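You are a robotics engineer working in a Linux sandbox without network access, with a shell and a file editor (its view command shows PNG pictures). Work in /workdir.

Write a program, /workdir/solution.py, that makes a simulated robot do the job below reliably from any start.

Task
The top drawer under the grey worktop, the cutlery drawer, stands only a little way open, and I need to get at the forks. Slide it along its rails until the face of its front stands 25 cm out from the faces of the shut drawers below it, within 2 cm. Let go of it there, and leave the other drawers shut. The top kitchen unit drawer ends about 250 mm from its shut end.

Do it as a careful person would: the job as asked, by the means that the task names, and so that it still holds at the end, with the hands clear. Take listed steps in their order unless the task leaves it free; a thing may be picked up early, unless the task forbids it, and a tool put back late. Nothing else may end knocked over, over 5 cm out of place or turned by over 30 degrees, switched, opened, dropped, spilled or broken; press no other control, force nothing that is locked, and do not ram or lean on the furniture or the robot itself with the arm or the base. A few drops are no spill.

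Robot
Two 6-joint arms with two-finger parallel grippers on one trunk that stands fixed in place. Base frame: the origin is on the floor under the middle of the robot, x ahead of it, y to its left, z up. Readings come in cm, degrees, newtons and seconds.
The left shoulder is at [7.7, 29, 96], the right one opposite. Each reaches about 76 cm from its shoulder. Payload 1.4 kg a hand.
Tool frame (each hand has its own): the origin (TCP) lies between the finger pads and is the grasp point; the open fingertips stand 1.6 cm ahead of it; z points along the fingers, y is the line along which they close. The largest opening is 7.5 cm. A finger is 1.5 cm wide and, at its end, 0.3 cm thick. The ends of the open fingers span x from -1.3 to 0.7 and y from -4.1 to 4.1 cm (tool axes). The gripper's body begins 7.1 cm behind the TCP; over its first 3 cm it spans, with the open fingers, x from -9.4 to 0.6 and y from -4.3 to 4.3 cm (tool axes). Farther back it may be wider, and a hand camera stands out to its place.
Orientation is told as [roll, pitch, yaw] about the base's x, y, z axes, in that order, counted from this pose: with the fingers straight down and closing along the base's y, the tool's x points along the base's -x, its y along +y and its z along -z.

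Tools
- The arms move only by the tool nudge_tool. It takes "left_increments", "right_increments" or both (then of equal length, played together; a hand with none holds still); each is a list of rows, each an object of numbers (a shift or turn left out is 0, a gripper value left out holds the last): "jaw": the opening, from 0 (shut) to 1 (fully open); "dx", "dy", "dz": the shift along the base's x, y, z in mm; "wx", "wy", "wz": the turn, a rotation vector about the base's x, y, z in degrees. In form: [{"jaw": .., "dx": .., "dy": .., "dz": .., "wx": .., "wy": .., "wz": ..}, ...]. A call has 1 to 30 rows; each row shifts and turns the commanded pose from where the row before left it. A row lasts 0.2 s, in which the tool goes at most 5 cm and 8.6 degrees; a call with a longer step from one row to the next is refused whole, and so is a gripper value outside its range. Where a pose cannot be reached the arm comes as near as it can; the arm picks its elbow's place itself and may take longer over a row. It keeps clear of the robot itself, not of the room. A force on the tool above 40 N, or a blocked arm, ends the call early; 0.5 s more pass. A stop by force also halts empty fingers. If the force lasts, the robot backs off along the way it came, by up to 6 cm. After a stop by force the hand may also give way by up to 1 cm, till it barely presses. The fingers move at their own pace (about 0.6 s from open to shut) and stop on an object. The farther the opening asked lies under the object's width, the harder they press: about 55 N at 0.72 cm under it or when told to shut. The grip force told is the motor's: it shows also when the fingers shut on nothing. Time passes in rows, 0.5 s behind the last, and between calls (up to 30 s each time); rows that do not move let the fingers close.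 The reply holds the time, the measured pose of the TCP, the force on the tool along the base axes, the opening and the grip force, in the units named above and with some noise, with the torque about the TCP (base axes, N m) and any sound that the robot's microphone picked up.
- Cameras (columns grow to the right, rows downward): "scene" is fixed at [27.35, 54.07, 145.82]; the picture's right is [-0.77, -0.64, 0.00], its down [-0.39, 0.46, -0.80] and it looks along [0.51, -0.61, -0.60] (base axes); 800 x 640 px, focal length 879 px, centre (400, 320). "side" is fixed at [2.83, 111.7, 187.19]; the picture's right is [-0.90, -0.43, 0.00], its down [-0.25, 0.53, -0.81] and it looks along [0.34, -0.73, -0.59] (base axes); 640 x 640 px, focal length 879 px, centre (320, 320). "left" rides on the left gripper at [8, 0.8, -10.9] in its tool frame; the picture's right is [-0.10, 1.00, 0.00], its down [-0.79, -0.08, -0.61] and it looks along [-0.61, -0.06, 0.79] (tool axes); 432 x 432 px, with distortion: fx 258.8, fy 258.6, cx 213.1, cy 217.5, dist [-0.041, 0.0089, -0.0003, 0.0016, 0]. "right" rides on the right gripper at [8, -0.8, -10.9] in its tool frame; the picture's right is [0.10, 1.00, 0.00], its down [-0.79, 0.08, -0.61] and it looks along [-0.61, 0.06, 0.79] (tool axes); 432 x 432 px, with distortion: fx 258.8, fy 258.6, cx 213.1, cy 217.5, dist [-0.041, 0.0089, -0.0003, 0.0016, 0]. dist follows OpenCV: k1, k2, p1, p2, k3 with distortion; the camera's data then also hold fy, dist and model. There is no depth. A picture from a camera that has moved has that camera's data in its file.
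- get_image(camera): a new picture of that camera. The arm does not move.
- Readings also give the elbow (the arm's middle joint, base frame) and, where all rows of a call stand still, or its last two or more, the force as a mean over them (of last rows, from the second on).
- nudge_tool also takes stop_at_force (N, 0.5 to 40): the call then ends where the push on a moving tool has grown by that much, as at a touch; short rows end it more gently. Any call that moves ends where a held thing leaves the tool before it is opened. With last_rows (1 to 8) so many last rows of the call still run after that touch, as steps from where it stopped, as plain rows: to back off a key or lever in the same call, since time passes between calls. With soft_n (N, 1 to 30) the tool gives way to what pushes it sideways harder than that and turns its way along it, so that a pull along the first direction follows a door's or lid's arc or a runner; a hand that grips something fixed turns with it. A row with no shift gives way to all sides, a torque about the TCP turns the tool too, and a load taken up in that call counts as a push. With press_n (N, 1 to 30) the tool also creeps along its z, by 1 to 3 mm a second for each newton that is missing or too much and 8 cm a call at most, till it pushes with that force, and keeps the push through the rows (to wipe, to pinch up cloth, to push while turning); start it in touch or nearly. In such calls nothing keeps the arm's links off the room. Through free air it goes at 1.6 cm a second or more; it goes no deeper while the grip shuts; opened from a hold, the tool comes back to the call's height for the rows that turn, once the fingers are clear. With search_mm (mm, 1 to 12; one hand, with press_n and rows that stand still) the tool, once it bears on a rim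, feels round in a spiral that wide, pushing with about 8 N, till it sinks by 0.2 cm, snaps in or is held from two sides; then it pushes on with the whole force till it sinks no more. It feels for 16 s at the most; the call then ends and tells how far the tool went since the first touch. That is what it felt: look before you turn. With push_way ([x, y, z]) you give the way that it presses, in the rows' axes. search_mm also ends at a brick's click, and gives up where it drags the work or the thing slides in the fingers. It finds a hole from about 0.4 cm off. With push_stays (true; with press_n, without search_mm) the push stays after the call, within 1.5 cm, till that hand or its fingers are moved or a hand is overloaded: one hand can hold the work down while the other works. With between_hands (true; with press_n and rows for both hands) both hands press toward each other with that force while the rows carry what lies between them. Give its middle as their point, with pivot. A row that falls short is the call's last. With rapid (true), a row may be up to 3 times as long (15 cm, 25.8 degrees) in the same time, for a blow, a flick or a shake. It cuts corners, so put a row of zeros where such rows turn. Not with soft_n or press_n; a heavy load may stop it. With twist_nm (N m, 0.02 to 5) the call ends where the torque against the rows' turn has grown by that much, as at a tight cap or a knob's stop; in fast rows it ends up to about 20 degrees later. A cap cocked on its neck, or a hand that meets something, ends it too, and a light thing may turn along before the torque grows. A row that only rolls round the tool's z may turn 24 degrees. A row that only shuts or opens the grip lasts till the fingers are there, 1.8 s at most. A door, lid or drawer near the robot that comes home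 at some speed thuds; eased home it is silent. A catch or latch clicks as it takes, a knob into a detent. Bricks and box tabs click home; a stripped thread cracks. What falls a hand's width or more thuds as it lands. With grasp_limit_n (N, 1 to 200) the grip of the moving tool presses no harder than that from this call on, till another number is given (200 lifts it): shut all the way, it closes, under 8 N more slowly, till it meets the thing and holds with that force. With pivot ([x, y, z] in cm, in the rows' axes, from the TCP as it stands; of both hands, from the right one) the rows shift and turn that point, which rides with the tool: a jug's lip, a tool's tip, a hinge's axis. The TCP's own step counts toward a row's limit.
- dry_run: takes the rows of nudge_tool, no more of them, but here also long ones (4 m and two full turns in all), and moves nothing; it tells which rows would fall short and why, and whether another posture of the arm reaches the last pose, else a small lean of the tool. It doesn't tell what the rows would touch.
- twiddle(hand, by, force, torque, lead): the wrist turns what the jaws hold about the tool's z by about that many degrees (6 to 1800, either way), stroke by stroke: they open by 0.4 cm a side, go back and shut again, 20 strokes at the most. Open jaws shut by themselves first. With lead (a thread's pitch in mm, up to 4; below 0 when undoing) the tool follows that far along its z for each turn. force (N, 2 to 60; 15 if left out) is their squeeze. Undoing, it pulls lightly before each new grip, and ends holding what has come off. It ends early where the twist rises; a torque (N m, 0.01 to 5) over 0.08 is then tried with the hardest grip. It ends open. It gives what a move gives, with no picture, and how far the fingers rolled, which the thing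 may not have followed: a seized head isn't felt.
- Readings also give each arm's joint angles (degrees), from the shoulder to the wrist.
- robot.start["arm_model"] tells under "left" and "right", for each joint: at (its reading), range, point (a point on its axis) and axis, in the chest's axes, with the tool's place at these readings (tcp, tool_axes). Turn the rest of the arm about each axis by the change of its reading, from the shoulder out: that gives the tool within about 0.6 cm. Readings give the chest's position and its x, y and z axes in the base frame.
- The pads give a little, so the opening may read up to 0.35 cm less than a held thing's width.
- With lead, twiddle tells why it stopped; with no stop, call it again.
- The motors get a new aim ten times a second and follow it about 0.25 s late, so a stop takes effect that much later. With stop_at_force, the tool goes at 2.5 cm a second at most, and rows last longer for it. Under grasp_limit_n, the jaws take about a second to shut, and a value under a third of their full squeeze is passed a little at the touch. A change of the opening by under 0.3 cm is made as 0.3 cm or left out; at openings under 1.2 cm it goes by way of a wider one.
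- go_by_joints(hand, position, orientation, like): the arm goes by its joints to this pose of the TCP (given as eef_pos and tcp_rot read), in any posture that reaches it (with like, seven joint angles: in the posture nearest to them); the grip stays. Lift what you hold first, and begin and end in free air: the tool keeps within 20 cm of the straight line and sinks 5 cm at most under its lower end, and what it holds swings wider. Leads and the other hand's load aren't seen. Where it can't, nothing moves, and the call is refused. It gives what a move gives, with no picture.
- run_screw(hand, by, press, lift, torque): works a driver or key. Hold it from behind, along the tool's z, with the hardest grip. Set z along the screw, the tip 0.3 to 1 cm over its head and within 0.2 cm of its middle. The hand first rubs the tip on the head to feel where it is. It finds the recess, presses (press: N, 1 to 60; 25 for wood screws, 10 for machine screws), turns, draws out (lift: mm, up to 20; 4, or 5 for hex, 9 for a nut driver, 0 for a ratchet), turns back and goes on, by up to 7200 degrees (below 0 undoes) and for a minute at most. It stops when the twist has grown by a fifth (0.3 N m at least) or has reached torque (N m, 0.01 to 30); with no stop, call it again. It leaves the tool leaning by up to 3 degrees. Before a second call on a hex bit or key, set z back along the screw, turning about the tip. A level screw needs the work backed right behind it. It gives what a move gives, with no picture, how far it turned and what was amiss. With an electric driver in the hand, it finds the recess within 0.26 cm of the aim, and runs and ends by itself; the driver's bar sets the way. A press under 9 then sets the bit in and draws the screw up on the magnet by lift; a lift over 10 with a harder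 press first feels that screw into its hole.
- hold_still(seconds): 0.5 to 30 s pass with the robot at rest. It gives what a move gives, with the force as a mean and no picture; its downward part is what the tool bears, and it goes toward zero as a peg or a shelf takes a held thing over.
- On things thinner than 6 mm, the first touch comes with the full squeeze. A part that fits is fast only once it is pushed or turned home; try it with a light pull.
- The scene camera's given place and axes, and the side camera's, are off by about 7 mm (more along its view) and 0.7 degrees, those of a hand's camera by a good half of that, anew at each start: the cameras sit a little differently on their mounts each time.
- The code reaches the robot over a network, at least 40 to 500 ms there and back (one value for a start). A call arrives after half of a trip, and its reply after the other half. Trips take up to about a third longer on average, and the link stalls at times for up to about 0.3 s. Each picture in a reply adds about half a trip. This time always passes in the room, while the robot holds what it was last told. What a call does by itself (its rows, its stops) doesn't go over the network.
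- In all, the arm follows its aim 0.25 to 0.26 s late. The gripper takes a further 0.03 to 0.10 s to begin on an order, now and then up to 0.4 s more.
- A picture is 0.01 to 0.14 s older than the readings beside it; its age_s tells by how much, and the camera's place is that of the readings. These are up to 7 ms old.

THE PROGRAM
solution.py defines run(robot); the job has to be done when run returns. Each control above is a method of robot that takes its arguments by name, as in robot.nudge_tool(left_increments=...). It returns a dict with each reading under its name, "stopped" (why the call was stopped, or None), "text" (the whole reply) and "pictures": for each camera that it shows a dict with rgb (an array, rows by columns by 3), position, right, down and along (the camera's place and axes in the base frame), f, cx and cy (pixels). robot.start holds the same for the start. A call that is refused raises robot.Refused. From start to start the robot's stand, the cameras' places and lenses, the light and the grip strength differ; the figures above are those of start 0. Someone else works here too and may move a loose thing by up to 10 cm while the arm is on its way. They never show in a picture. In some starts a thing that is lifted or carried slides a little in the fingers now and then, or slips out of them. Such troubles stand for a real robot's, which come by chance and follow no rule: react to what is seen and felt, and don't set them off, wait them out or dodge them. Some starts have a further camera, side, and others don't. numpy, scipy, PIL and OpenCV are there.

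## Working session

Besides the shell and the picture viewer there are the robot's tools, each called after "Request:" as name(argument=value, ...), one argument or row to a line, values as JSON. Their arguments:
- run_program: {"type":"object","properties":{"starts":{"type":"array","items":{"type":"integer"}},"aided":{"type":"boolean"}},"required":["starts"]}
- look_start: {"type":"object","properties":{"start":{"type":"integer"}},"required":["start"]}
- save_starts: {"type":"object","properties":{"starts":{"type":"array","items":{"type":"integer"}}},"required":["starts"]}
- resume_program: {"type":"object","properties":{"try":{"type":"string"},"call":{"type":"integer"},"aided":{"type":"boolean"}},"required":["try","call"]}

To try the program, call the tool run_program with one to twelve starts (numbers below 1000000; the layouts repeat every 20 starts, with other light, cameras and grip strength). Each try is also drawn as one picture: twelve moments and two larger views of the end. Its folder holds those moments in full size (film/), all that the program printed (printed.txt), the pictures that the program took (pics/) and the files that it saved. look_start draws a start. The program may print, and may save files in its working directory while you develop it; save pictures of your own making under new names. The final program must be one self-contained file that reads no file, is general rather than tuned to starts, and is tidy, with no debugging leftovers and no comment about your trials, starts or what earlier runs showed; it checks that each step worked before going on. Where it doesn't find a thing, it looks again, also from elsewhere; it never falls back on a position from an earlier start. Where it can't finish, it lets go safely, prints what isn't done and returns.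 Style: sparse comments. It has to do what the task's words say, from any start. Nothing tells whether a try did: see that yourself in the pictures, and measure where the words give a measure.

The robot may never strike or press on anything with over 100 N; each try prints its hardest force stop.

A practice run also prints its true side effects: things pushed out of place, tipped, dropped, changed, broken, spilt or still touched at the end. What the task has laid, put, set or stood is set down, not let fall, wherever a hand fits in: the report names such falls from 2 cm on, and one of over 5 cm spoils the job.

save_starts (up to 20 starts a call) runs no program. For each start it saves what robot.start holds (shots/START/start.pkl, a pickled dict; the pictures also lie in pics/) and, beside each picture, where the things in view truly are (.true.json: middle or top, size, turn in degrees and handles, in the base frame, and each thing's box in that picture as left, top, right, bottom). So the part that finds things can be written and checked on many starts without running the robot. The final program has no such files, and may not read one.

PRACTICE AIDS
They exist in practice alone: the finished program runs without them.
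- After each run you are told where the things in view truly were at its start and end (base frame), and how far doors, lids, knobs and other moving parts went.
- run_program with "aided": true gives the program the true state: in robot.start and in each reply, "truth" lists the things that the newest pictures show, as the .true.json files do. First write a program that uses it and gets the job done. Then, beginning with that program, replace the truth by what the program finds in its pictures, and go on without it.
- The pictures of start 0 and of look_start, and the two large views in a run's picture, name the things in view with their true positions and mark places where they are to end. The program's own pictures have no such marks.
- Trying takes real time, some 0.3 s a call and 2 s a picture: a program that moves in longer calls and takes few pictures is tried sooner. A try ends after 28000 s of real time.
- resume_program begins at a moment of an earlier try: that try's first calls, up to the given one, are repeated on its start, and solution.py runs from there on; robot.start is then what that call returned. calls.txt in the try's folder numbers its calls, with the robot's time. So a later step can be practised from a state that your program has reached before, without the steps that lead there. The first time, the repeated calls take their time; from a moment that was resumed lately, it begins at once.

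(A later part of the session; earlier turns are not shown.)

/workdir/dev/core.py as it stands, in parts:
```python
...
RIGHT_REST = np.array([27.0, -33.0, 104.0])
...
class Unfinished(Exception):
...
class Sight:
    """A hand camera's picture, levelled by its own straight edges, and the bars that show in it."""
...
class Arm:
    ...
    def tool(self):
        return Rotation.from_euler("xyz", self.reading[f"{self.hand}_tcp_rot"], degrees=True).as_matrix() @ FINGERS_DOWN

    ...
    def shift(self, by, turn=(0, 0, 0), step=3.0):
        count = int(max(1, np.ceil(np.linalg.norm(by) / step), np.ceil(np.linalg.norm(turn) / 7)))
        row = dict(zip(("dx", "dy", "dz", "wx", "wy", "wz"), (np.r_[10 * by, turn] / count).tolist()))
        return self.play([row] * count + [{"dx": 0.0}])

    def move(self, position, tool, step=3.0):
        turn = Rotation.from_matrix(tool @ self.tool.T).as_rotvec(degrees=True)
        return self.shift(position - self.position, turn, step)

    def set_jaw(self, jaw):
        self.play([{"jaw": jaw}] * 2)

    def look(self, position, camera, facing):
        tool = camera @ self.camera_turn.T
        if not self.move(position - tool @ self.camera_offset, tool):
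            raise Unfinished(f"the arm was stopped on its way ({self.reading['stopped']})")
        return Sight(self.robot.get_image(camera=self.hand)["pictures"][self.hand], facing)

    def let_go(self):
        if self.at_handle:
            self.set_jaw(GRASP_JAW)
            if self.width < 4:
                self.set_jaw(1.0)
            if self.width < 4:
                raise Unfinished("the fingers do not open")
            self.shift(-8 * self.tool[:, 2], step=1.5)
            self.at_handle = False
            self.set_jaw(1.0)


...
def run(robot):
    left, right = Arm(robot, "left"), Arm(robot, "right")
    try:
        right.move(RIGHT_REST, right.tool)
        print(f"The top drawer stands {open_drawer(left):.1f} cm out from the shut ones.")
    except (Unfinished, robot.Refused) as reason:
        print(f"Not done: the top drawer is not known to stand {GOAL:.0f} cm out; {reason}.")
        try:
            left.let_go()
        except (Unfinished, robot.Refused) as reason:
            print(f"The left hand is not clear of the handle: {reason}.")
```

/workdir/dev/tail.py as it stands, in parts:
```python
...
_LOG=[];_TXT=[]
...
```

Request:
run_program(
  starts=[32,33,34],
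)

```text
start 32: the program ran to its end; ended at 80 s after 61 calls; force stops 0; side effects: none; picture: runs/008_start32/film.png
truly, at the start (base frame, cm): top kitchen unit drawer middle [83.8, -18.6, 77.8], slid to 12.0 (shut 0.0, open 47.5)
truly, at the end (base frame, cm): top kitchen unit drawer middle [74.6, -9.4, 77.8], slid to 25.01 (shut 0.0, open 47.5); spoon middle [56.3, -21.7, 76.8], turned -45.0 degrees; fork middle [63.9, -14.0, 77.0], turned -43.0 degrees; fork middle [61.1, -16.9, 77.0], turned -42.0 degrees; fork middle [66.8, -11.2, 77.0], turned -44.0 degrees; fork middle [69.7, -8.3, 77.0], turned -45.0 degrees
truly, parts that move: top kitchen unit drawer slides from 0 (shut) to 475 (open) mm: 120 at the start, 120 to 250.1 on the way, 250.1 at the end; second kitchen unit drawer slides from 0 (shut) to 475 (open) mm: 0 at the start, 0 to 0 on the way, 0 at the end
The top drawer stands 24.8 cm out from the shut ones.

start 33: the program ran to its end; ended at 90 s after 61 calls; force stops 0; side effects: none; picture: runs/008_start33/film.png
truly, at the start (base frame, cm): top kitchen unit drawer middle [87.4, -22.2, 77.8], slid to 12.0 (shut 0.0, open 47.5)
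truly, at the end (base frame, cm): top kitchen unit drawer middle [78.6, -13.4, 77.8], slid to 24.37 (shut 0.0, open 47.5); spoon middle [60.3, -25.7, 76.8], turned -45.0 degrees
truly, parts that move: top kitchen unit drawer slides from 0 (shut) to 475 (open) mm: 120 at the start, 120 to 243.7 on the way, 243.7 at the end; second kitchen unit drawer slides from 0 (shut) to 475 (open) mm: 0 at the start, 0 to 0 on the way, 0 at the end
The top drawer stands 24.8 cm out from the shut ones.

start 34: the program ran to its end; ended at 109 s after 63 calls; force stops 0; side effects: none; picture: runs/008_start34/film.png
truly, at the start (base frame, cm): top kitchen unit drawer middle [87.4, -22.2, 77.8], slid to 12.0 (shut 0.0, open 47.5)
truly, at the end (base frame, cm): top kitchen unit drawer middle [78.4, -13.2, 77.8], slid to 24.72 (shut 0.0, open 47.5); spoon middle [60.0, -25.5, 76.8], turned -45.0 degrees
truly, parts that move: top kitchen unit drawer slides from 0 (shut) to 475 (open) mm: 120 at the start, 120 to 247.2 on the way, 247.2 at the end; second kitchen unit drawer slides from 0 (shut) to 475 (open) mm: 0 at the start, 0 to 0 on the way, 0 at the end
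The top drawer stands 25.0 cm out from the shut ones.
```

```bash
cd /workdir; cat > dev/fault3.py <<'E'


# practice only: every look is black
_lk=Arm.look
def _blind(self,position,camera,facing):
    s=_lk(self,position,camera,facing)
    p=dict(_LOG[-1]);p['rgb']=p['rgb']*0;return Sight(p,facing)
Arm.look=_blind
E
cat dev/core.py dev/tail.py dev/fault3.py > solution.py; python3 -c "import solution"
```

```text
(no output)
```

Request:
run_program(
  starts=[35],
)

```text
start 35: the program ran to its end; ended at 33 s after 25 calls; force stops 0; side effects: none; picture: runs/009_start35/film.png
truly, at the start (base frame, cm): top kitchen unit drawer middle [87.4, -22.1, 77.8], slid to 12.0 (shut 0.0, open 47.5)
truly, at the end (base frame, cm): top kitchen unit drawer middle [87.4, -22.1, 77.8], slid to 12.0 (shut 0.0, open 47.5)
truly, parts that move: top kitchen unit drawer slides from 0 (shut) to 475 (open) mm: 120 at the start, 120 to 120 on the way, 120 at the end
Not done: the top drawer is not known to stand 25 cm out; no open drawer was found within reach.
```

```bash
cd /workdir; python3 - <<'E'
s=open('dev/core.py').read()
def rep(a,b):
    global s
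    assert a in s, a
    s=s.replace(a,b)
rep('''            self.shift(-8 * self.tool[:, 2], step=1.5)
''','''            self.travel(self.position - 8 * self.tool[:, 2], self.tool, step=1.5)
''')
rep('''    def set_jaw(self, jaw):
''','''    def travel(self, position, tool, step=3.0):
        if not self.move(position, tool, step):
            raise Unfinished(f"the {self.hand} arm was stopped on its way ({self.reading['stopped']})")

    def set_jaw(self, jaw):
''')
rep('''        if not self.move(position - tool @ self.camera_offset, tool):
            raise Unfinished(f"the arm was stopped on its way ({self.reading['stopped']})")
''','''        self.travel(position - tool @ self.camera_offset, tool)
''')
rep("right.move(RIGHT_REST, right.tool)","right.travel(RIGHT_REST, right.tool)")
open('dev/core.py','w').write(s)
E
cp dev/core.py solution.py; python3 -c "import solution"; python3 -m pyflakes solution.py 2>&1 | head; wc -l solution.py; grep -n "open(\|pickle\|truth" solution.py
```

```text
python3.13: No module named pyflakes
444 solution.py
```

Request:
run_program(
  starts=[1040,1041,1042,1043,1044,1045,1046,1047,1048,1049,1050,1051],
)

```text
start 1040: the program ran to its end; ended at 46 s after 32 calls; force stops 0; side effects: none; picture: runs/010_start1040/film.png
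truly, at the start (base frame, cm): top kitchen unit drawer middle [90.9, -18.6, 77.8], slid to 12.0 (shut 0.0, open 47.5)
truly, at the end (base frame, cm): top kitchen unit drawer middle [81.9, -9.6, 77.8], slid to 24.68 (shut 0.0, open 47.5)
truly, parts that move: top kitchen unit drawer slides from 0 (shut) to 475 (open) mm: 120 at the start, 120 to 246.8 on the way, 246.8 at the end; second kitchen unit drawer slides from 0 (shut) to 475 (open) mm: 0 at the start, 0 to 0 on the way, 0 at the end
The top drawer stands 24.9 cm out from the shut ones.

start 1041: the program ran to its end; ended at 52 s after 34 calls; force stops 0; side effects: none; picture: runs/010_start1041/film.png
truly, at the start (base frame, cm): top kitchen unit drawer middle [83.8, -18.6, 77.8], slid to 12.0 (shut 0.0, open 47.5)
truly, at the end (base frame, cm): top kitchen unit drawer middle [74.6, -9.4, 77.8], slid to 25.0 (shut 0.0, open 47.5); spoon middle [56.3, -21.7, 76.8], turned -45.0 degrees; fork middle [63.9, -14.1, 77.0], turned -43.0 degrees; fork middle [61.1, -16.9, 77.0], turned -42.0 degrees; fork middle [66.8, -11.2, 77.0], turned -44.0 degrees; fork middle [69.7, -8.3, 77.0], turned -45.0 degrees
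truly, parts that move: top kitchen unit drawer slides from 0 (shut) to 475 (open) mm: 120 at the start, 120 to 250 on the way, 250 at the end; second kitchen unit drawer slides from 0 (shut) to 475 (open) mm: 0 at the start, 0 to 0 on the way, 0 at the end
The top drawer stands 24.8 cm out from the shut ones.

start 1042: the program ran to its end; ended at 57 s after 32 calls; force stops 0; side effects: none; picture: runs/010_start1042/film.png
truly, at the start (base frame, cm): top kitchen unit drawer middle [87.4, -22.1, 77.8], slid to 12.0 (shut 0.0, open 47.5)
truly, at the end (base frame, cm): top kitchen unit drawer middle [78.3, -13.1, 77.8], slid to 24.83 (shut 0.0, open 47.5); spoon middle [59.9, -25.4, 76.8], turned -45.0 degrees
truly, parts that move: top kitchen unit drawer slides from 0 (shut) to 475 (open) mm: 120 at the start, 120 to 248.3 on the way, 248.3 at the end; second kitchen unit drawer slides from 0 (shut) to 475 (open) mm: 0 at the start, 0 to 0 on the way, 0 at the end
The top drawer stands 25.0 cm out from the shut ones.

start 1043: the program ran to its end; ended at 48 s after 30 calls; force stops 0; side effects: none; picture: runs/010_start1043/film.png
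truly, at the start (base frame, cm): top kitchen unit drawer middle [90.9, -18.6, 77.8], slid to 12.0 (shut 0.0, open 47.5)
truly, at the end (base frame, cm): top kitchen unit drawer middle [81.8, -9.5, 77.8], slid to 24.89 (shut 0.0, open 47.5)
truly, parts that move: top kitchen unit drawer slides from 0 (shut) to 475 (open) mm: 120 at the start, 120 to 248.9 on the way, 248.9 at the end; second kitchen unit drawer slides from 0 (shut) to 475 (open) mm: 0 at the start, 0 to 0 on the way, 0 at the end
The top drawer stands 25.0 cm out from the shut ones.

start 1044: the program ran to its end; ended at 45 s after 30 calls; force stops 0; side effects: none; picture: runs/010_start1044/film.png
truly, at the start (base frame, cm): top kitchen unit drawer middle [83.8, -18.6, 77.8], slid to 12.0 (shut 0.0, open 47.5)
truly, at the end (base frame, cm): top kitchen unit drawer middle [74.9, -9.7, 77.8], slid to 24.62 (shut 0.0, open 47.5); spoon middle [56.5, -22.0, 76.8], turned -45.0 degrees; fork middle [64.2, -14.3, 77.0], turned -43.0 degrees; fork middle [67.1, -11.5, 77.0], turned -44.0 degrees; fork middle [61.3, -17.2, 77.0], turned -42.0 degrees; fork middle [70.0, -8.6, 77.0], turned -45.0 degrees
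truly, parts that move: top kitchen unit drawer slides from 0 (shut) to 475 (open) mm: 120 at the start, 120 to 246.2 on the way, 246.2 at the end; second kitchen unit drawer slides from 0 (shut) to 475 (open) mm: 0 at the start, 0 to 0 on the way, 0 at the end
The top drawer stands 25.1 cm out from the shut ones.

start 1045: the program ran to its end; ended at 45 s after 32 calls; force stops 0; side effects: none; picture: runs/010_start1045/film.png
truly, at the start (base frame, cm): top kitchen unit drawer middle [87.4, -22.1, 77.8], slid to 12.0 (shut 0.0, open 47.5)
truly, at the end (base frame, cm): top kitchen unit drawer middle [78.4, -13.1, 77.8], slid to 24.75 (shut 0.0, open 47.5); spoon middle [60.0, -25.4, 76.8], turned -45.0 degrees
truly, parts that move: top kitchen unit drawer slides from 0 (shut) to 475 (open) mm: 120 at the start, 120 to 247.5 on the way, 247.5 at the end; second kitchen unit drawer slides from 0 (shut) to 475 (open) mm: 0 at the start, 0 to 0 on the way, 0 at the end
The top drawer stands 25.1 cm out from the shut ones.

start 1046: the program ran to its end; ended at 47 s after 30 calls; force stops 0; side effects: none; picture: runs/010_start1046/film.png
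truly, at the start (base frame, cm): top kitchen unit drawer middle [90.9, -18.6, 77.8], slid to 12.0 (shut 0.0, open 47.5)
truly, at the end (base frame, cm): top kitchen unit drawer middle [82.0, -9.7, 77.8], slid to 24.65 (shut 0.0, open 47.5)
truly, parts that move: top kitchen unit drawer slides from 0 (shut) to 475 (open) mm: 120 at the start, 120 to 246.5 on the way, 246.5 at the end; second kitchen unit drawer slides from 0 (shut) to 475 (open) mm: 0 at the start, 0 to 0 on the way, 0 at the end
The top drawer stands 24.9 cm out from the shut ones.

start 1047: the program ran to its end; ended at 46 s after 30 calls; force stops 0; side effects: none; picture: runs/010_start1047/film.png
truly, at the start (base frame, cm): top kitchen unit drawer middle [83.8, -18.6, 77.8], slid to 12.0 (shut 0.0, open 47.5)
truly, at the end (base frame, cm): top kitchen unit drawer middle [74.7, -9.4, 77.8], slid to 24.99 (shut 0.0, open 47.5); spoon middle [56.3, -21.7, 76.8], turned -45.0 degrees; fork middle [64.0, -14.1, 77.0], turned -43.0 degrees; fork middle [61.1, -16.9, 77.0], turned -42.0 degrees; fork middle [66.8, -11.2, 77.0], turned -44.0 degrees; fork middle [69.7, -8.3, 77.0], turned -45.0 degrees
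truly, parts that move: top kitchen unit drawer slides from 0 (shut) to 475 (open) mm: 120 at the start, 120 to 249.9 on the way, 249.9 at the end; second kitchen unit drawer slides from 0 (shut) to 475 (open) mm: 0 at the start, 0 to 0 on the way, 0 at the end
The top drawer stands 24.9 cm out from the shut ones.

start 1048: the program ran to its end; ended at 48 s after 36 calls; force stops 0; side effects: none; picture: runs/010_start1048/film.png
truly, at the start (base frame, cm): top kitchen unit drawer middle [87.4, -22.2, 77.8], slid to 12.0 (shut 0.0, open 47.5)
truly, at the end (base frame, cm): top kitchen unit drawer middle [78.2, -13.0, 77.8], slid to 25.02 (shut 0.0, open 47.5); spoon middle [59.8, -25.3, 76.8], turned -45.0 degrees
truly, parts that move: top kitchen unit drawer slides from 0 (shut) to 475 (open) mm: 120 at the start, 120 to 250.2 on the way, 250.2 at the end; second kitchen unit drawer slides from 0 (shut) to 475 (open) mm: 0 at the start, 0 to 0 on the way, 0 at the end
The top drawer stands 25.1 cm out from the shut ones.

start 1049: the program ran to its end; ended at 47 s after 30 calls; force stops 0; side effects: none; picture: runs/010_start1049/film.png
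truly, at the start (base frame, cm): top kitchen unit drawer middle [90.9, -18.6, 77.8], slid to 12.0 (shut 0.0, open 47.5)
truly, at the end (base frame, cm): top kitchen unit drawer middle [82.0, -9.7, 77.8], slid to 24.61 (shut 0.0, open 47.5)
truly, parts that move: top kitchen unit drawer slides from 0 (shut) to 475 (open) mm: 120 at the start, 120 to 246.1 on the way, 246.1 at the end; second kitchen unit drawer slides from 0 (shut) to 475 (open) mm: 0 at the start, 0 to 0 on the way, 0 at the end
The top drawer stands 24.9 cm out from the shut ones.

start 1050: the program ran to its end; ended at 44 s after 30 calls; force stops 0; side effects: none; picture: runs/010_start1050/film.png
truly, at the start (base frame, cm): top kitchen unit drawer middle [83.8, -18.6, 77.8], slid to 12.0 (shut 0.0, open 47.5)
truly, at the end (base frame, cm): top kitchen unit drawer middle [74.9, -9.7, 77.8], slid to 24.66 (shut 0.0, open 47.5); spoon middle [56.5, -22.0, 76.8], turned -45.0 degrees; fork middle [64.2, -14.3, 77.0], turned -43.0 degrees; fork middle [67.1, -11.4, 77.0], turned -44.0 degrees; fork middle [61.3, -17.2, 77.0], turned -42.0 degrees; fork middle [69.9, -8.6, 77.0], turned -45.0 degrees
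truly, parts that move: top kitchen unit drawer slides from 0 (shut) to 475 (open) mm: 120 at the start, 120 to 246.6 on the way, 246.6 at the end; second kitchen unit drawer slides from 0 (shut) to 475 (open) mm: 0 at the start, 0 to 0 on the way, 0 at the end
The top drawer stands 25.0 cm out from the shut ones.

start 1051: the program ran to its end; ended at 51 s after 30 calls; force stops 0; side effects: none; picture: runs/010_start1051/film.png
truly, at the start (base frame, cm): top kitchen unit drawer middle [87.4, -22.1, 77.8], slid to 12.0 (shut 0.0, open 47.5)
truly, at the end (base frame, cm): top kitchen unit drawer middle [78.4, -13.1, 77.8], slid to 24.76 (shut 0.0, open 47.5); spoon middle [60.0, -25.4, 76.8], turned -45.0 degrees
truly, parts that move: top kitchen unit drawer slides from 0 (shut) to 475 (open) mm: 120 at the start, 120 to 247.6 on the way, 247.6 at the end; second kitchen unit drawer slides from 0 (shut) to 475 (open) mm: 0 at the start, 0 to 0 on the way, 0 at the end
The top drawer stands 25.3 cm out from the shut ones.
```

View /workdir/runs/010_start1048/film.png

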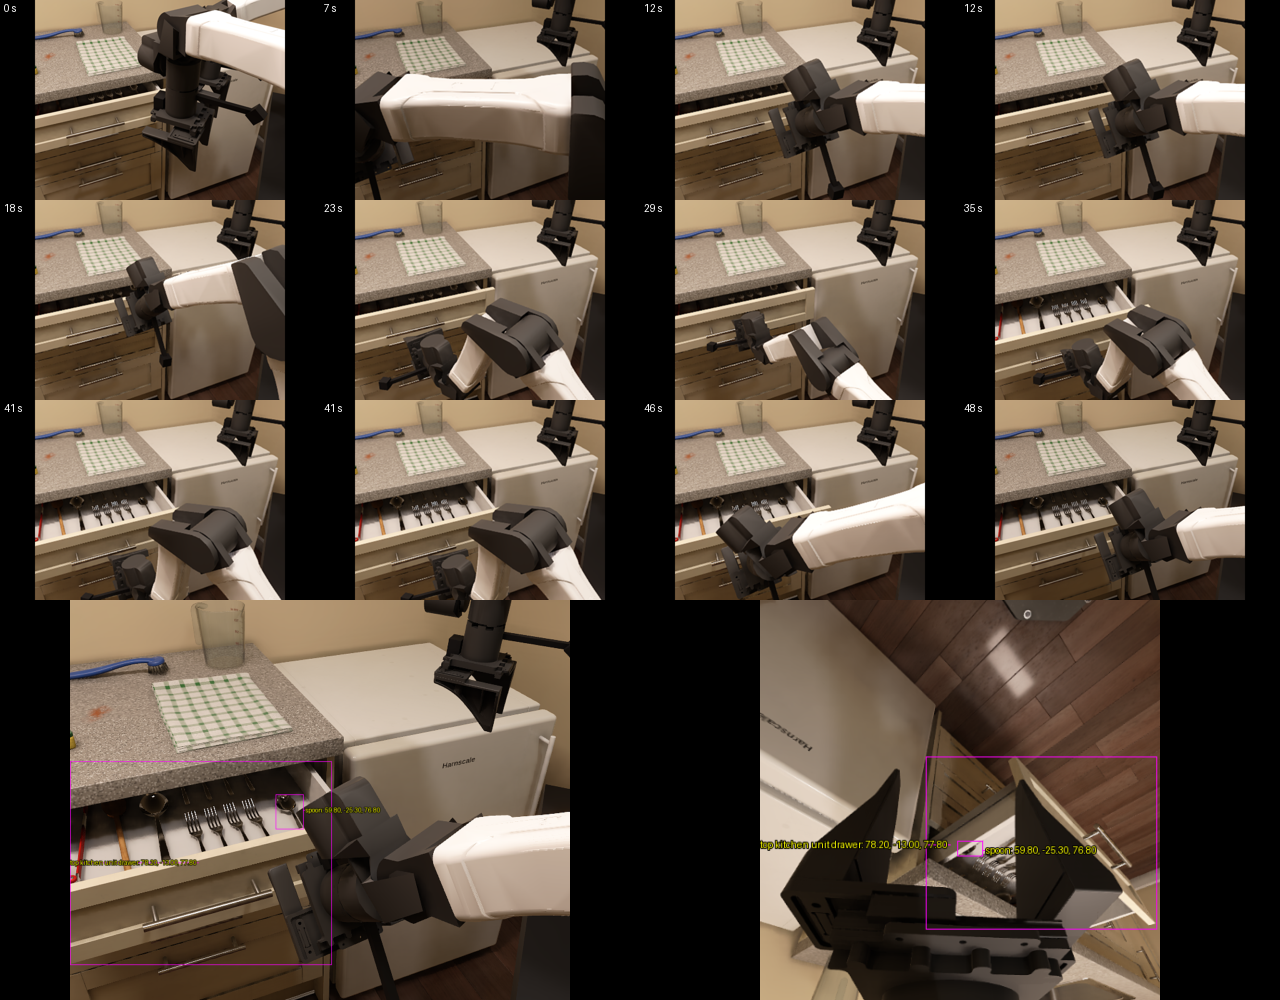

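Request:
run_program(
  starts=[7312,20533,48114,91875,130296,254417,377058,409939,512340,648721,777002,903463],
)

```text
start 7312: the program ran to its end; ended at 45 s after 30 calls; force stops 0; side effects: none; picture: runs/011_start7312/film.png
truly, at the start (base frame, cm): top kitchen unit drawer middle [83.8, -18.6, 77.8], slid to 12.0 (shut 0.0, open 47.5)
truly, at the end (base frame, cm): top kitchen unit drawer middle [74.5, -9.3, 77.8], slid to 25.16 (shut 0.0, open 47.5); spoon middle [56.2, -21.6, 76.8], turned -45.0 degrees; fork middle [63.8, -14.0, 77.0], turned -43.0 degrees; fork middle [61.0, -16.8, 77.0], turned -42.0 degrees; fork middle [66.7, -11.1, 77.0], turned -44.0 degrees; fork middle [69.6, -8.2, 77.0], turned -45.0 degrees
truly, parts that move: top kitchen unit drawer slides from 0 (shut) to 475 (open) mm: 120 at the start, 120 to 251.6 on the way, 251.6 at the end; second kitchen unit drawer slides from 0 (shut) to 475 (open) mm: 0 at the start, 0 to 0 on the way, 0 at the end
The top drawer stands 25.0 cm out from the shut ones.

start 20533: the program ran to its end; ended at 51 s after 30 calls; force stops 0; side effects: none; picture: runs/011_start20533/film.png
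truly, at the start (base frame, cm): top kitchen unit drawer middle [87.4, -22.2, 77.8], slid to 12.0 (shut 0.0, open 47.5)
truly, at the end (base frame, cm): top kitchen unit drawer middle [78.3, -13.1, 77.8], slid to 24.79 (shut 0.0, open 47.5); spoon middle [60.0, -25.4, 76.8], turned -45.0 degrees
truly, parts that move: top kitchen unit drawer slides from 0 (shut) to 475 (open) mm: 120 at the start, 120 to 247.9 on the way, 247.9 at the end; second kitchen unit drawer slides from 0 (shut) to 475 (open) mm: 0 at the start, 0 to 0 on the way, 0 at the end
The top drawer stands 25.1 cm out from the shut ones.

start 48114: the program ran to its end; ended at 49 s after 30 calls; force stops 0; side effects: none; picture: runs/011_start48114/film.png
truly, at the start (base frame, cm): top kitchen unit drawer middle [87.4, -22.2, 77.8], slid to 12.0 (shut 0.0, open 47.5)
truly, at the end (base frame, cm): top kitchen unit drawer middle [78.3, -13.1, 77.8], slid to 24.76 (shut 0.0, open 47.5); spoon middle [60.0, -25.4, 76.8], turned -45.0 degrees
truly, parts that move: top kitchen unit drawer slides from 0 (shut) to 475 (open) mm: 120 at the start, 120 to 247.6 on the way, 247.6 at the end; second kitchen unit drawer slides from 0 (shut) to 475 (open) mm: 0 at the start, 0 to 0 on the way, 0 at the end
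The top drawer stands 25.1 cm out from the shut ones.

start 91875: the program ran to its end; ended at 47 s after 30 calls; force stops 0; side effects: none; picture: runs/011_start91875/film.png
truly, at the start (base frame, cm): top kitchen unit drawer middle [87.4, -22.2, 77.8], slid to 12.0 (shut 0.0, open 47.5)
truly, at the end (base frame, cm): top kitchen unit drawer middle [78.4, -13.2, 77.8], slid to 24.7 (shut 0.0, open 47.5); spoon middle [60.0, -25.5, 76.8], turned -45.0 degrees
truly, parts that move: top kitchen unit drawer slides from 0 (shut) to 475 (open) mm: 120 at the start, 120 to 247 on the way, 247 at the end; second kitchen unit drawer slides from 0 (shut) to 475 (open) mm: 0 at the start, 0 to 0 on the way, 0 at the end
The top drawer stands 25.1 cm out from the shut ones.

start 130296: the program ran to its end; ended at 52 s after 30 calls; force stops 0; side effects: none; picture: runs/011_start130296/film.png
truly, at the start (base frame, cm): top kitchen unit drawer middle [87.4, -22.2, 77.8], slid to 12.0 (shut 0.0, open 47.5)
truly, at the end (base frame, cm): top kitchen unit drawer middle [78.3, -13.1, 77.8], slid to 24.78 (shut 0.0, open 47.5); spoon middle [60.0, -25.4, 76.8], turned -45.0 degrees
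truly, parts that move: top kitchen unit drawer slides from 0 (shut) to 475 (open) mm: 120 at the start, 120 to 247.8 on the way, 247.8 at the end; second kitchen unit drawer slides from 0 (shut) to 475 (open) mm: 0 at the start, 0 to 0 on the way, 0 at the end
The top drawer stands 25.1 cm out from the shut ones.

start 254417: the program ran to its end; ended at 43 s after 32 calls; force stops 0; side effects: none; picture: runs/011_start254417/film.png
truly, at the start (base frame, cm): top kitchen unit drawer middle [87.4, -22.2, 77.8], slid to 12.0 (shut 0.0, open 47.5)
truly, at the end (base frame, cm): top kitchen unit drawer middle [78.3, -13.1, 77.8], slid to 24.79 (shut 0.0, open 47.5); spoon middle [60.0, -25.4, 76.8], turned -45.0 degrees
truly, parts that move: top kitchen unit drawer slides from 0 (shut) to 475 (open) mm: 120 at the start, 120 to 247.9 on the way, 247.9 at the end; second kitchen unit drawer slides from 0 (shut) to 475 (open) mm: 0 at the start, 0 to 0 on the way, 0 at the end
The top drawer stands 25.0 cm out from the shut ones.

start 377058: the program ran to its end; ended at 52 s after 31 calls; force stops 0; side effects: none; picture: runs/011_start377058/film.png
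truly, at the start (base frame, cm): top kitchen unit drawer middle [87.4, -22.2, 77.8], slid to 12.0 (shut 0.0, open 47.5)
truly, at the end (base frame, cm): top kitchen unit drawer middle [78.3, -13.1, 77.8], slid to 24.85 (shut 0.0, open 47.5); spoon middle [59.9, -25.4, 76.8], turned -45.0 degrees
truly, parts that move: top kitchen unit drawer slides from 0 (shut) to 475 (open) mm: 120 at the start, 119.9 to 248.5 on the way, 248.5 at the end; second kitchen unit drawer slides from 0 (shut) to 475 (open) mm: 0 at the start, 0 to 0 on the way, 0 at the end
The top drawer stands 24.9 cm out from the shut ones.

start 409939: the program ran to its end; ended at 49 s after 30 calls; force stops 0; side effects: none; picture: runs/011_start409939/film.png
truly, at the start (base frame, cm): top kitchen unit drawer middle [87.4, -22.1, 77.8], slid to 12.0 (shut 0.0, open 47.5)
truly, at the end (base frame, cm): top kitchen unit drawer middle [78.1, -12.8, 77.8], slid to 25.14 (shut 0.0, open 47.5); spoon middle [59.7, -25.2, 76.8], turned -45.0 degrees
truly, parts that move: top kitchen unit drawer slides from 0 (shut) to 475 (open) mm: 120 at the start, 120 to 251.4 on the way, 251.4 at the end; second kitchen unit drawer slides from 0 (shut) to 475 (open) mm: 0 at the start, 0 to 0 on the way, 0 at the end
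The top drawer stands 25.1 cm out from the shut ones.

start 512340: the program ran to its end; ended at 54 s after 29 calls; force stops 0; side effects: none; picture: runs/011_start512340/film.png
truly, at the start (base frame, cm): top kitchen unit drawer middle [90.9, -18.6, 77.8], slid to 12.0 (shut 0.0, open 47.5)
truly, at the end (base frame, cm): top kitchen unit drawer middle [81.7, -9.4, 77.8], slid to 25.03 (shut 0.0, open 47.5)
truly, parts that move: top kitchen unit drawer slides from 0 (shut) to 475 (open) mm: 120 at the start, 120 to 250.3 on the way, 250.3 at the end; second kitchen unit drawer slides from 0 (shut) to 475 (open) mm: 0 at the start, 0 to 0 on the way, 0 at the end
The top drawer stands 25.3 cm out from the shut ones.

start 648721: the program ran to its end; ended at 42 s after 32 calls; force stops 0; side effects: none; picture: runs/011_start648721/film.png
truly, at the start (base frame, cm): top kitchen unit drawer middle [83.8, -18.6, 77.8], slid to 12.0 (shut 0.0, open 47.5)
truly, at the end (base frame, cm): top kitchen unit drawer middle [74.7, -9.4, 77.8], slid to 24.98 (shut 0.0, open 47.5); spoon middle [56.3, -21.7, 76.8], turned -45.0 degrees; fork middle [64.0, -14.1, 77.0], turned -43.0 degrees; fork middle [61.1, -16.9, 77.0], turned -42.0 degrees; fork middle [66.8, -11.2, 77.0], turned -44.0 degrees; fork middle [69.7, -8.3, 77.0], turned -45.0 degrees
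truly, parts that move: top kitchen unit drawer slides from 0 (shut) to 475 (open) mm: 120 at the start, 119.8 to 249.8 on the way, 249.8 at the end; second kitchen unit drawer slides from 0 (shut) to 475 (open) mm: 0 at the start, 0 to 0 on the way, 0 at the end
The top drawer stands 24.9 cm out from the shut ones.

start 777002: the program ran to its end; ended at 55 s after 32 calls; force stops 0; side effects: none; picture: runs/011_start777002/film.png
truly, at the start (base frame, cm): top kitchen unit drawer middle [87.4, -22.1, 77.8], slid to 12.0 (shut 0.0, open 47.5)
truly, at the end (base frame, cm): top kitchen unit drawer middle [78.4, -13.1, 77.8], slid to 24.75 (shut 0.0, open 47.5); spoon middle [60.0, -25.4, 76.8], turned -45.0 degrees
truly, parts that move: top kitchen unit drawer slides from 0 (shut) to 475 (open) mm: 120 at the start, 120 to 247.5 on the way, 247.5 at the end; second kitchen unit drawer slides from 0 (shut) to 475 (open) mm: 0 at the start, 0 to 0 on the way, 0 at the end
The top drawer stands 24.8 cm out from the shut ones.

start 903463: the program ran to its end; ended at 44 s after 30 calls; force stops 0; side effects: none; picture: runs/011_start903463/film.png
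truly, at the start (base frame, cm): top kitchen unit drawer middle [90.9, -18.6, 77.8], slid to 12.0 (shut 0.0, open 47.5)
truly, at the end (base frame, cm): top kitchen unit drawer middle [81.7, -9.4, 77.8], slid to 25.02 (shut 0.0, open 47.5)
truly, parts that move: top kitchen unit drawer slides from 0 (shut) to 475 (open) mm: 120 at the start, 120 to 250.2 on the way, 250.2 at the end; second kitchen unit drawer slides from 0 (shut) to 475 (open) mm: 0 at the start, 0 to 0 on the way, 0 at the end
The top drawer stands 25.0 cm out from the shut ones.
```

Request:
run_program(
  starts=[3104,15865,62226,88887,171748,299309,333370,456791,580032,691253,824674,999995],
)

```text
start 3104: the program ran to its end; ended at 45 s after 30 calls; force stops 0; side effects: none; picture: runs/012_start3104/film.png
truly, at the start (base frame, cm): top kitchen unit drawer middle [83.8, -18.6, 77.8], slid to 12.0 (shut 0.0, open 47.5)
truly, at the end (base frame, cm): top kitchen unit drawer middle [75.0, -9.8, 77.8], slid to 24.52 (shut 0.0, open 47.5); spoon middle [56.6, -22.1, 76.8], turned -45.0 degrees; fork middle [64.3, -14.4, 77.0], turned -43.0 degrees; fork middle [61.4, -17.3, 77.0], turned -42.0 degrees; fork middle [67.2, -11.5, 77.0], turned -44.0 degrees; fork middle [70.0, -8.7, 77.0], turned -45.0 degrees
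truly, parts that move: top kitchen unit drawer slides from 0 (shut) to 475 (open) mm: 120 at the start, 120 to 245.2 on the way, 245.2 at the end; second kitchen unit drawer slides from 0 (shut) to 475 (open) mm: 0 at the start, 0 to 0 on the way, 0 at the end
The top drawer stands 25.1 cm out from the shut ones.

start 15865: the program ran to its end; ended at 49 s after 30 calls; force stops 0; side effects: none; picture: runs/012_start15865/film.png
truly, at the start (base frame, cm): top kitchen unit drawer middle [87.4, -22.1, 77.8], slid to 12.0 (shut 0.0, open 47.5)
truly, at the end (base frame, cm): top kitchen unit drawer middle [78.3, -13.1, 77.8], slid to 24.81 (shut 0.0, open 47.5); spoon middle [60.0, -25.4, 76.8], turned -45.0 degrees
truly, parts that move: top kitchen unit drawer slides from 0 (shut) to 475 (open) mm: 120 at the start, 120 to 248.1 on the way, 248.1 at the end; second kitchen unit drawer slides from 0 (shut) to 475 (open) mm: 0 at the start, 0 to 0 on the way, 0 at the end
The top drawer stands 24.9 cm out from the shut ones.

start 62226: the program ran to its end; ended at 47 s after 30 calls; force stops 0; side effects: none; picture: runs/012_start62226/film.png
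truly, at the start (base frame, cm): top kitchen unit drawer middle [90.9, -18.6, 77.8], slid to 12.0 (shut 0.0, open 47.5)
truly, at the end (base frame, cm): top kitchen unit drawer middle [81.9, -9.6, 77.8], slid to 24.68 (shut 0.0, open 47.5)
truly, parts that move: top kitchen unit drawer slides from 0 (shut) to 475 (open) mm: 120 at the start, 120 to 246.8 on the way, 246.8 at the end; second kitchen unit drawer slides from 0 (shut) to 475 (open) mm: 0 at the start, 0 to 0 on the way, 0 at the end
The top drawer stands 25.0 cm out from the shut ones.

start 88887: the program ran to its end; ended at 41 s after 30 calls; force stops 0; side effects: none; picture: runs/012_start88887/film.png
truly, at the start (base frame, cm): top kitchen unit drawer middle [83.8, -18.6, 77.8], slid to 12.0 (shut 0.0, open 47.5)
truly, at the end (base frame, cm): top kitchen unit drawer middle [74.8, -9.6, 77.8], slid to 24.74 (shut 0.0, open 47.5); spoon middle [56.5, -21.9, 76.8], turned -45.0 degrees; fork middle [64.1, -14.3, 77.0], turned -43.0 degrees; fork middle [61.3, -17.1, 77.0], turned -42.0 degrees; fork middle [67.0, -11.4, 77.0], turned -44.0 degrees; fork middle [69.9, -8.5, 77.0], turned -45.0 degrees
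truly, parts that move: top kitchen unit drawer slides from 0 (shut) to 475 (open) mm: 120 at the start, 119.8 to 247.4 on the way, 247.4 at the end; second kitchen unit drawer slides from 0 (shut) to 475 (open) mm: 0 at the start, 0 to 0 on the way, 0 at the end
The top drawer stands 25.1 cm out from the shut ones.

start 171748: the program ran to its end; ended at 54 s after 32 calls; force stops 0; side effects: none; picture: runs/012_start171748/film.png
truly, at the start (base frame, cm): top kitchen unit drawer middle [87.4, -22.2, 77.8], slid to 12.0 (shut 0.0, open 47.5)
truly, at the end (base frame, cm): top kitchen unit drawer middle [78.3, -13.1, 77.8], slid to 24.82 (shut 0.0, open 47.5); spoon middle [59.9, -25.4, 76.8], turned -45.0 degrees
truly, parts that move: top kitchen unit drawer slides from 0 (shut) to 475 (open) mm: 120 at the start, 120 to 248.2 on the way, 248.2 at the end; second kitchen unit drawer slides from 0 (shut) to 475 (open) mm: 0 at the start, 0 to 0 on the way, 0 at the end
The top drawer stands 24.9 cm out from the shut ones.

start 299309: the program ran to its end; ended at 45 s after 30 calls; force stops 0; side effects: none; picture: runs/012_start299309/film.png
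truly, at the start (base frame, cm): top kitchen unit drawer middle [90.9, -18.6, 77.8], slid to 12.0 (shut 0.0, open 47.5)
truly, at the end (base frame, cm): top kitchen unit drawer middle [81.7, -9.5, 77.8], slid to 24.98 (shut 0.0, open 47.5)
truly, parts that move: top kitchen unit drawer slides from 0 (shut) to 475 (open) mm: 120 at the start, 120 to 249.8 on the way, 249.8 at the end; second kitchen unit drawer slides from 0 (shut) to 475 (open) mm: 0 at the start, 0 to 0 on the way, 0 at the end
The top drawer stands 25.1 cm out from the shut ones.

start 333370: the program ran to its end; ended at 46 s after 30 calls; force stops 0; side effects: none; picture: runs/012_start333370/film.png
truly, at the start (base frame, cm): top kitchen unit drawer middle [83.8, -18.6, 77.8], slid to 12.0 (shut 0.0, open 47.5)
truly, at the end (base frame, cm): top kitchen unit drawer middle [74.8, -9.6, 77.8], slid to 24.75 (shut 0.0, open 47.5); spoon middle [56.5, -21.9, 76.8], turned -45.0 degrees; fork middle [64.1, -14.2, 77.0], turned -43.0 degrees; fork middle [61.3, -17.1, 77.0], turned -42.0 degrees; fork middle [67.0, -11.3, 77.0], turned -44.0 degrees; fork middle [69.9, -8.5, 77.0], turned -45.0 degrees
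truly, parts that move: top kitchen unit drawer slides from 0 (shut) to 475 (open) mm: 120 at the start, 120 to 247.5 on the way, 247.5 at the end; second kitchen unit drawer slides from 0 (shut) to 475 (open) mm: 0 at the start, 0 to 0 on the way, 0 at the end
The top drawer stands 25.0 cm out from the shut ones.

start 456791: the program ran to its end; ended at 57 s after 30 calls; force stops 0; side effects: none; picture: runs/012_start456791/film.png
truly, at the start (base frame, cm): top kitchen unit drawer middle [87.4, -22.2, 77.8], slid to 12.0 (shut 0.0, open 47.5)
truly, at the end (base frame, cm): top kitchen unit drawer middle [78.5, -13.3, 77.8], slid to 24.57 (shut 0.0, open 47.5); spoon middle [60.1, -25.6, 76.8], turned -45.0 degrees
truly, parts that move: top kitchen unit drawer slides from 0 (shut) to 475 (open) mm: 120 at the start, 120 to 245.7 on the way, 245.7 at the end; second kitchen unit drawer slides from 0 (shut) to 475 (open) mm: 0 at the start, 0 to 0 on the way, 0 at the end
The top drawer stands 24.9 cm out from the shut ones.

start 580032: the program ran to its end; ended at 48 s after 30 calls; force stops 0; side effects: none; picture: runs/012_start580032/film.png
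truly, at the start (base frame, cm): top kitchen unit drawer middle [83.8, -18.6, 77.8], slid to 12.0 (shut 0.0, open 47.5)
truly, at the end (base frame, cm): top kitchen unit drawer middle [74.6, -9.4, 77.8], slid to 25.1 (shut 0.0, open 47.5); spoon middle [56.2, -21.7, 76.8], turned -45.0 degrees; fork middle [63.9, -14.0, 77.0], turned -43.0 degrees; fork middle [61.0, -16.9, 77.0], turned -42.0 degrees; fork middle [66.7, -11.1, 77.0], turned -44.0 degrees; fork middle [69.6, -8.2, 77.0], turned -45.0 degrees
truly, parts that move: top kitchen unit drawer slides from 0 (shut) to 475 (open) mm: 120 at the start, 120 to 251 on the way, 251 at the end; second kitchen unit drawer slides from 0 (shut) to 475 (open) mm: 0 at the start, 0 to 0 on the way, 0 at the end
The top drawer stands 24.9 cm out from the shut ones.

start 691253: the program ran to its end; ended at 45 s after 30 calls; force stops 0; side effects: none; picture: runs/012_start691253/film.png
truly, at the start (base frame, cm): top kitchen unit drawer middle [87.4, -22.1, 77.8], slid to 12.0 (shut 0.0, open 47.5)
truly, at the end (base frame, cm): top kitchen unit drawer middle [78.3, -13.1, 77.8], slid to 24.77 (shut 0.0, open 47.5); spoon middle [60.0, -25.4, 76.8], turned -45.0 degrees
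truly, parts that move: top kitchen unit drawer slides from 0 (shut) to 475 (open) mm: 120 at the start, 120 to 247.7 on the way, 247.7 at the end; second kitchen unit drawer slides from 0 (shut) to 475 (open) mm: 0 at the start, 0 to 0 on the way, 0 at the end
The top drawer stands 25.2 cm out from the shut ones.

start 824674: the program ran to its end; ended at 80 s after 61 calls; force stops 0; side effects: none; picture: runs/012_start824674/film.png
truly, at the start (base frame, cm): top kitchen unit drawer middle [87.4, -22.2, 77.8], slid to 12.0 (shut 0.0, open 47.5)
truly, at the end (base frame, cm): top kitchen unit drawer middle [87.4, -22.2, 77.8], slid to 12.0 (shut 0.0, open 47.5)
truly, parts that move: top kitchen unit drawer slides from 0 (shut) to 475 (open) mm: 120 at the start, 120 to 120 on the way, 120 at the end
Not done: the top drawer is not known to stand 25 cm out; the drawer still stands 12.0 cm out.

start 999995: the program ran to its end; ended at 41 s after 30 calls; force stops 0; side effects: none; picture: runs/012_start999995/film.png
truly, at the start (base frame, cm): top kitchen unit drawer middle [87.4, -22.1, 77.8], slid to 12.0 (shut 0.0, open 47.5)
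truly, at the end (base frame, cm): top kitchen unit drawer middle [78.4, -13.2, 77.8], slid to 24.69 (shut 0.0, open 47.5); spoon middle [60.0, -25.5, 76.8], turned -45.0 degrees
truly, parts that move: top kitchen unit drawer slides from 0 (shut) to 475 (open) mm: 120 at the start, 120 to 246.9 on the way, 246.9 at the end; second kitchen unit drawer slides from 0 (shut) to 475 (open) mm: 0 at the start, 0 to 0 on the way, 0 at the end
The top drawer stands 25.1 cm out from the shut ones.
```

```bash
cd /workdir/runs/012_start824674; cut -c1-170 calls.txt; ls pics | head -80
```

```text
1 2.4 s nudge_tool
2 4.8 s nudge_tool
3 5.0 s get_image
4 7.0 s nudge_tool
5 7.2 s get_image
6 8.9 s nudge_tool
7 9.1 s get_image
8 11.2 s nudge_tool
9 11.3 s get_image
10 13.4 s nudge_tool
11 13.6 s get_image
12 15.9 s nudge_tool
13 16.1 s get_image
14 20.0 s nudge_tool
15 20.2 s get_image
16 21.7 s nudge_tool
17 21.9 s get_image
18 23.4 s nudge_tool
19 23.6 s get_image
20 27.5 s nudge_tool
21 27.6 s get_image
22 29.8 s nudge_tool
23 29.9 s get_image
24 32.0 s nudge_tool
25 32.2 s get_image
26 36.1 s nudge_tool
27 36.3 s get_image
28 37.7 s nudge_tool
29 37.9 s get_image
30 39.4 s nudge_tool
31 39.6 s get_image
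32 43.5 s nudge_tool
33 43.7 s get_image
34 45.8 s nudge_tool
35 45.9 s get_image
36 48.0 s nudge_tool
37 48.2 s get_image
38 52.1 s nudge_tool
39 52.3 s get_image
40 53.7 s nudge_tool
41 53.9 s get_image
42 55.4 s nudge_tool
43 55.6 s get_image
44 59.5 s nudge_tool
45 59.7 s get_image
46 61.7 s nudge_tool
47 61.9 s get_image
48 64.0 s nudge_tool
49 64.2 s get_image
50 68.0 s nudge_tool
51 68.3 s get_image
52 69.7 s nudge_tool
53 69.9 s get_image
54 71.4 s nudge_tool
55 71.6 s get_image
56 75.5 s nudge_tool
57 75.7 s get_image
58 77.7 s nudge_tool
59 77.9 s get_image
60 80.0 s nudge_tool
61 80.2 s get_image
000_left.json
000_left.png
000_right.json
000_right.png
000_scene.json
000_scene.png
003_left.json
003_left.png
006_left.json
006_left.png
008_left.json
008_left.png
010_left.json
010_left.png
013_left.json
013_left.png
015_left.json
015_left.png
018_left.json
018_left.png
020_left.json
020_left.png
022_left.json
022_left.png
025_left.json
025_left.png
027_left.json
027_left.png
029_left.json
029_left.png
032_left.json
032_left.png
034_left.json
034_left.png
036_left.json
036_left.png
039_left.json
039_left.png
041_left.json
041_left.png
043_left.json
043_left.png
046_left.json
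046_left.png
048_left.json
048_left.png
050_left.json
050_left.png
053_left.json
053_left.png
055_left.json
055_left.png
057_left.json
057_left.png
060_left.json
060_left.png
062_left.json
062_left.png
064_left.json
064_left.png
067_left.json
067_left.png
069_left.json
069_left.png
071_left.json
071_left.png
```

View /workdir/runs/012_start824674/film.png

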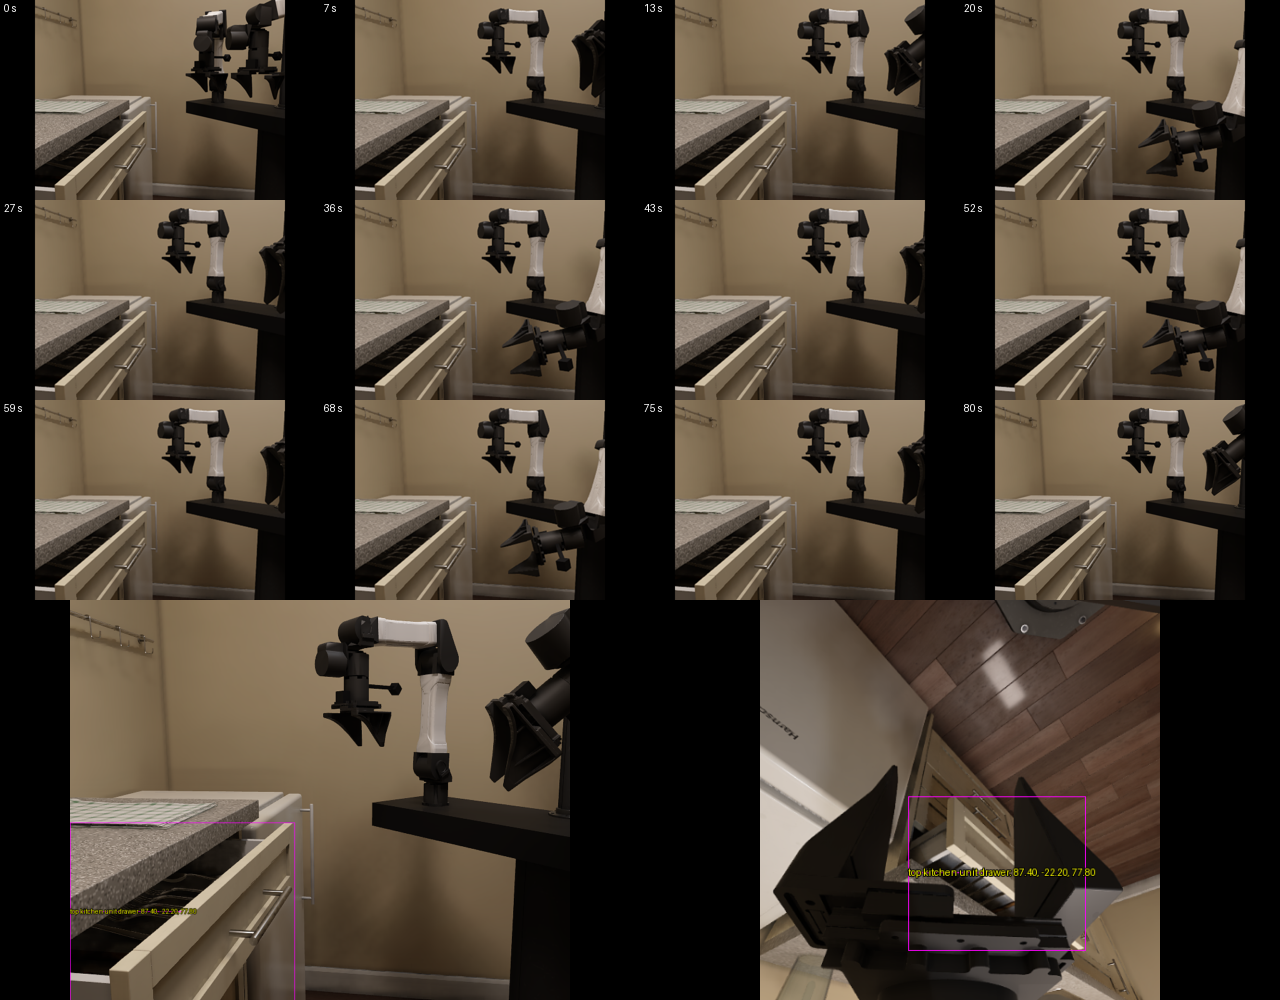

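```bash
cd /workdir/dev; cat ../runs/012_start824674/pics/018_left.json; echo; cat sheet.py; cat > load.py <<'E'
import json,glob,numpy as np
from PIL import Image
def load(run):
    P=[]
    for f in sorted(glob.glob(f'/workdir/runs/{run}/pics/*_left.png'))[1:]:
        j=json.load(open(f[:-4]+'.json'));j['rgb']=np.array(Image.open(f).convert('RGB'));j['file']=f;P.append(j)
    return P
E
python3 - <<'E'
from load import load
P=load('012_start824674');print(P[0].keys())
E
```

```text
{"position": [61.57, 22.07, 86.15], "right": [0.0836, -0.2447, 0.966], "down": [-0.9946, -0.0805, 0.0656], "along": [0.0618, -0.9663, -0.25], "f": 258.8, "cx": 213.1, "cy": 217.5, "fy": 258.6, "dist": [-0.041, 0.0089, -0.0003, 0.0016, 0], "model": "radial", "age_s": 0.017}
import pickle,cv2,numpy as np,sys
def sheet(ims,path,cols=5,s=1):
    ims=[cv2.resize(i,None,fx=s,fy=s,interpolation=cv2.INTER_AREA) if s!=1 else i for i in ims]
    while len(ims)%cols: ims.append(np.zeros_like(ims[0]))
    cv2.imwrite(path,np.vstack([np.hstack(ims[k:k+cols]) for k in range(0,len(ims),cols)]))
if __name__=='__main__':
    v=pickle.load(open(sys.argv[1],'rb'))
    ims=[]
    for i,g in enumerate(v):
        im=g['pic']['rgb'][:340,:,::-1].copy();cv2.putText(im,f"{i} {g['tag']}",(5,330),0,.7,(0,255,255),2);ims.append(im)
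    sheet(ims,'/workdir/dev/v.png',5,.8)
dict_keys(['position', 'right', 'down', 'along', 'f', 'cx', 'cy', 'fy', 'dist', 'model', 'age_s', 'rgb', 'file'])
```

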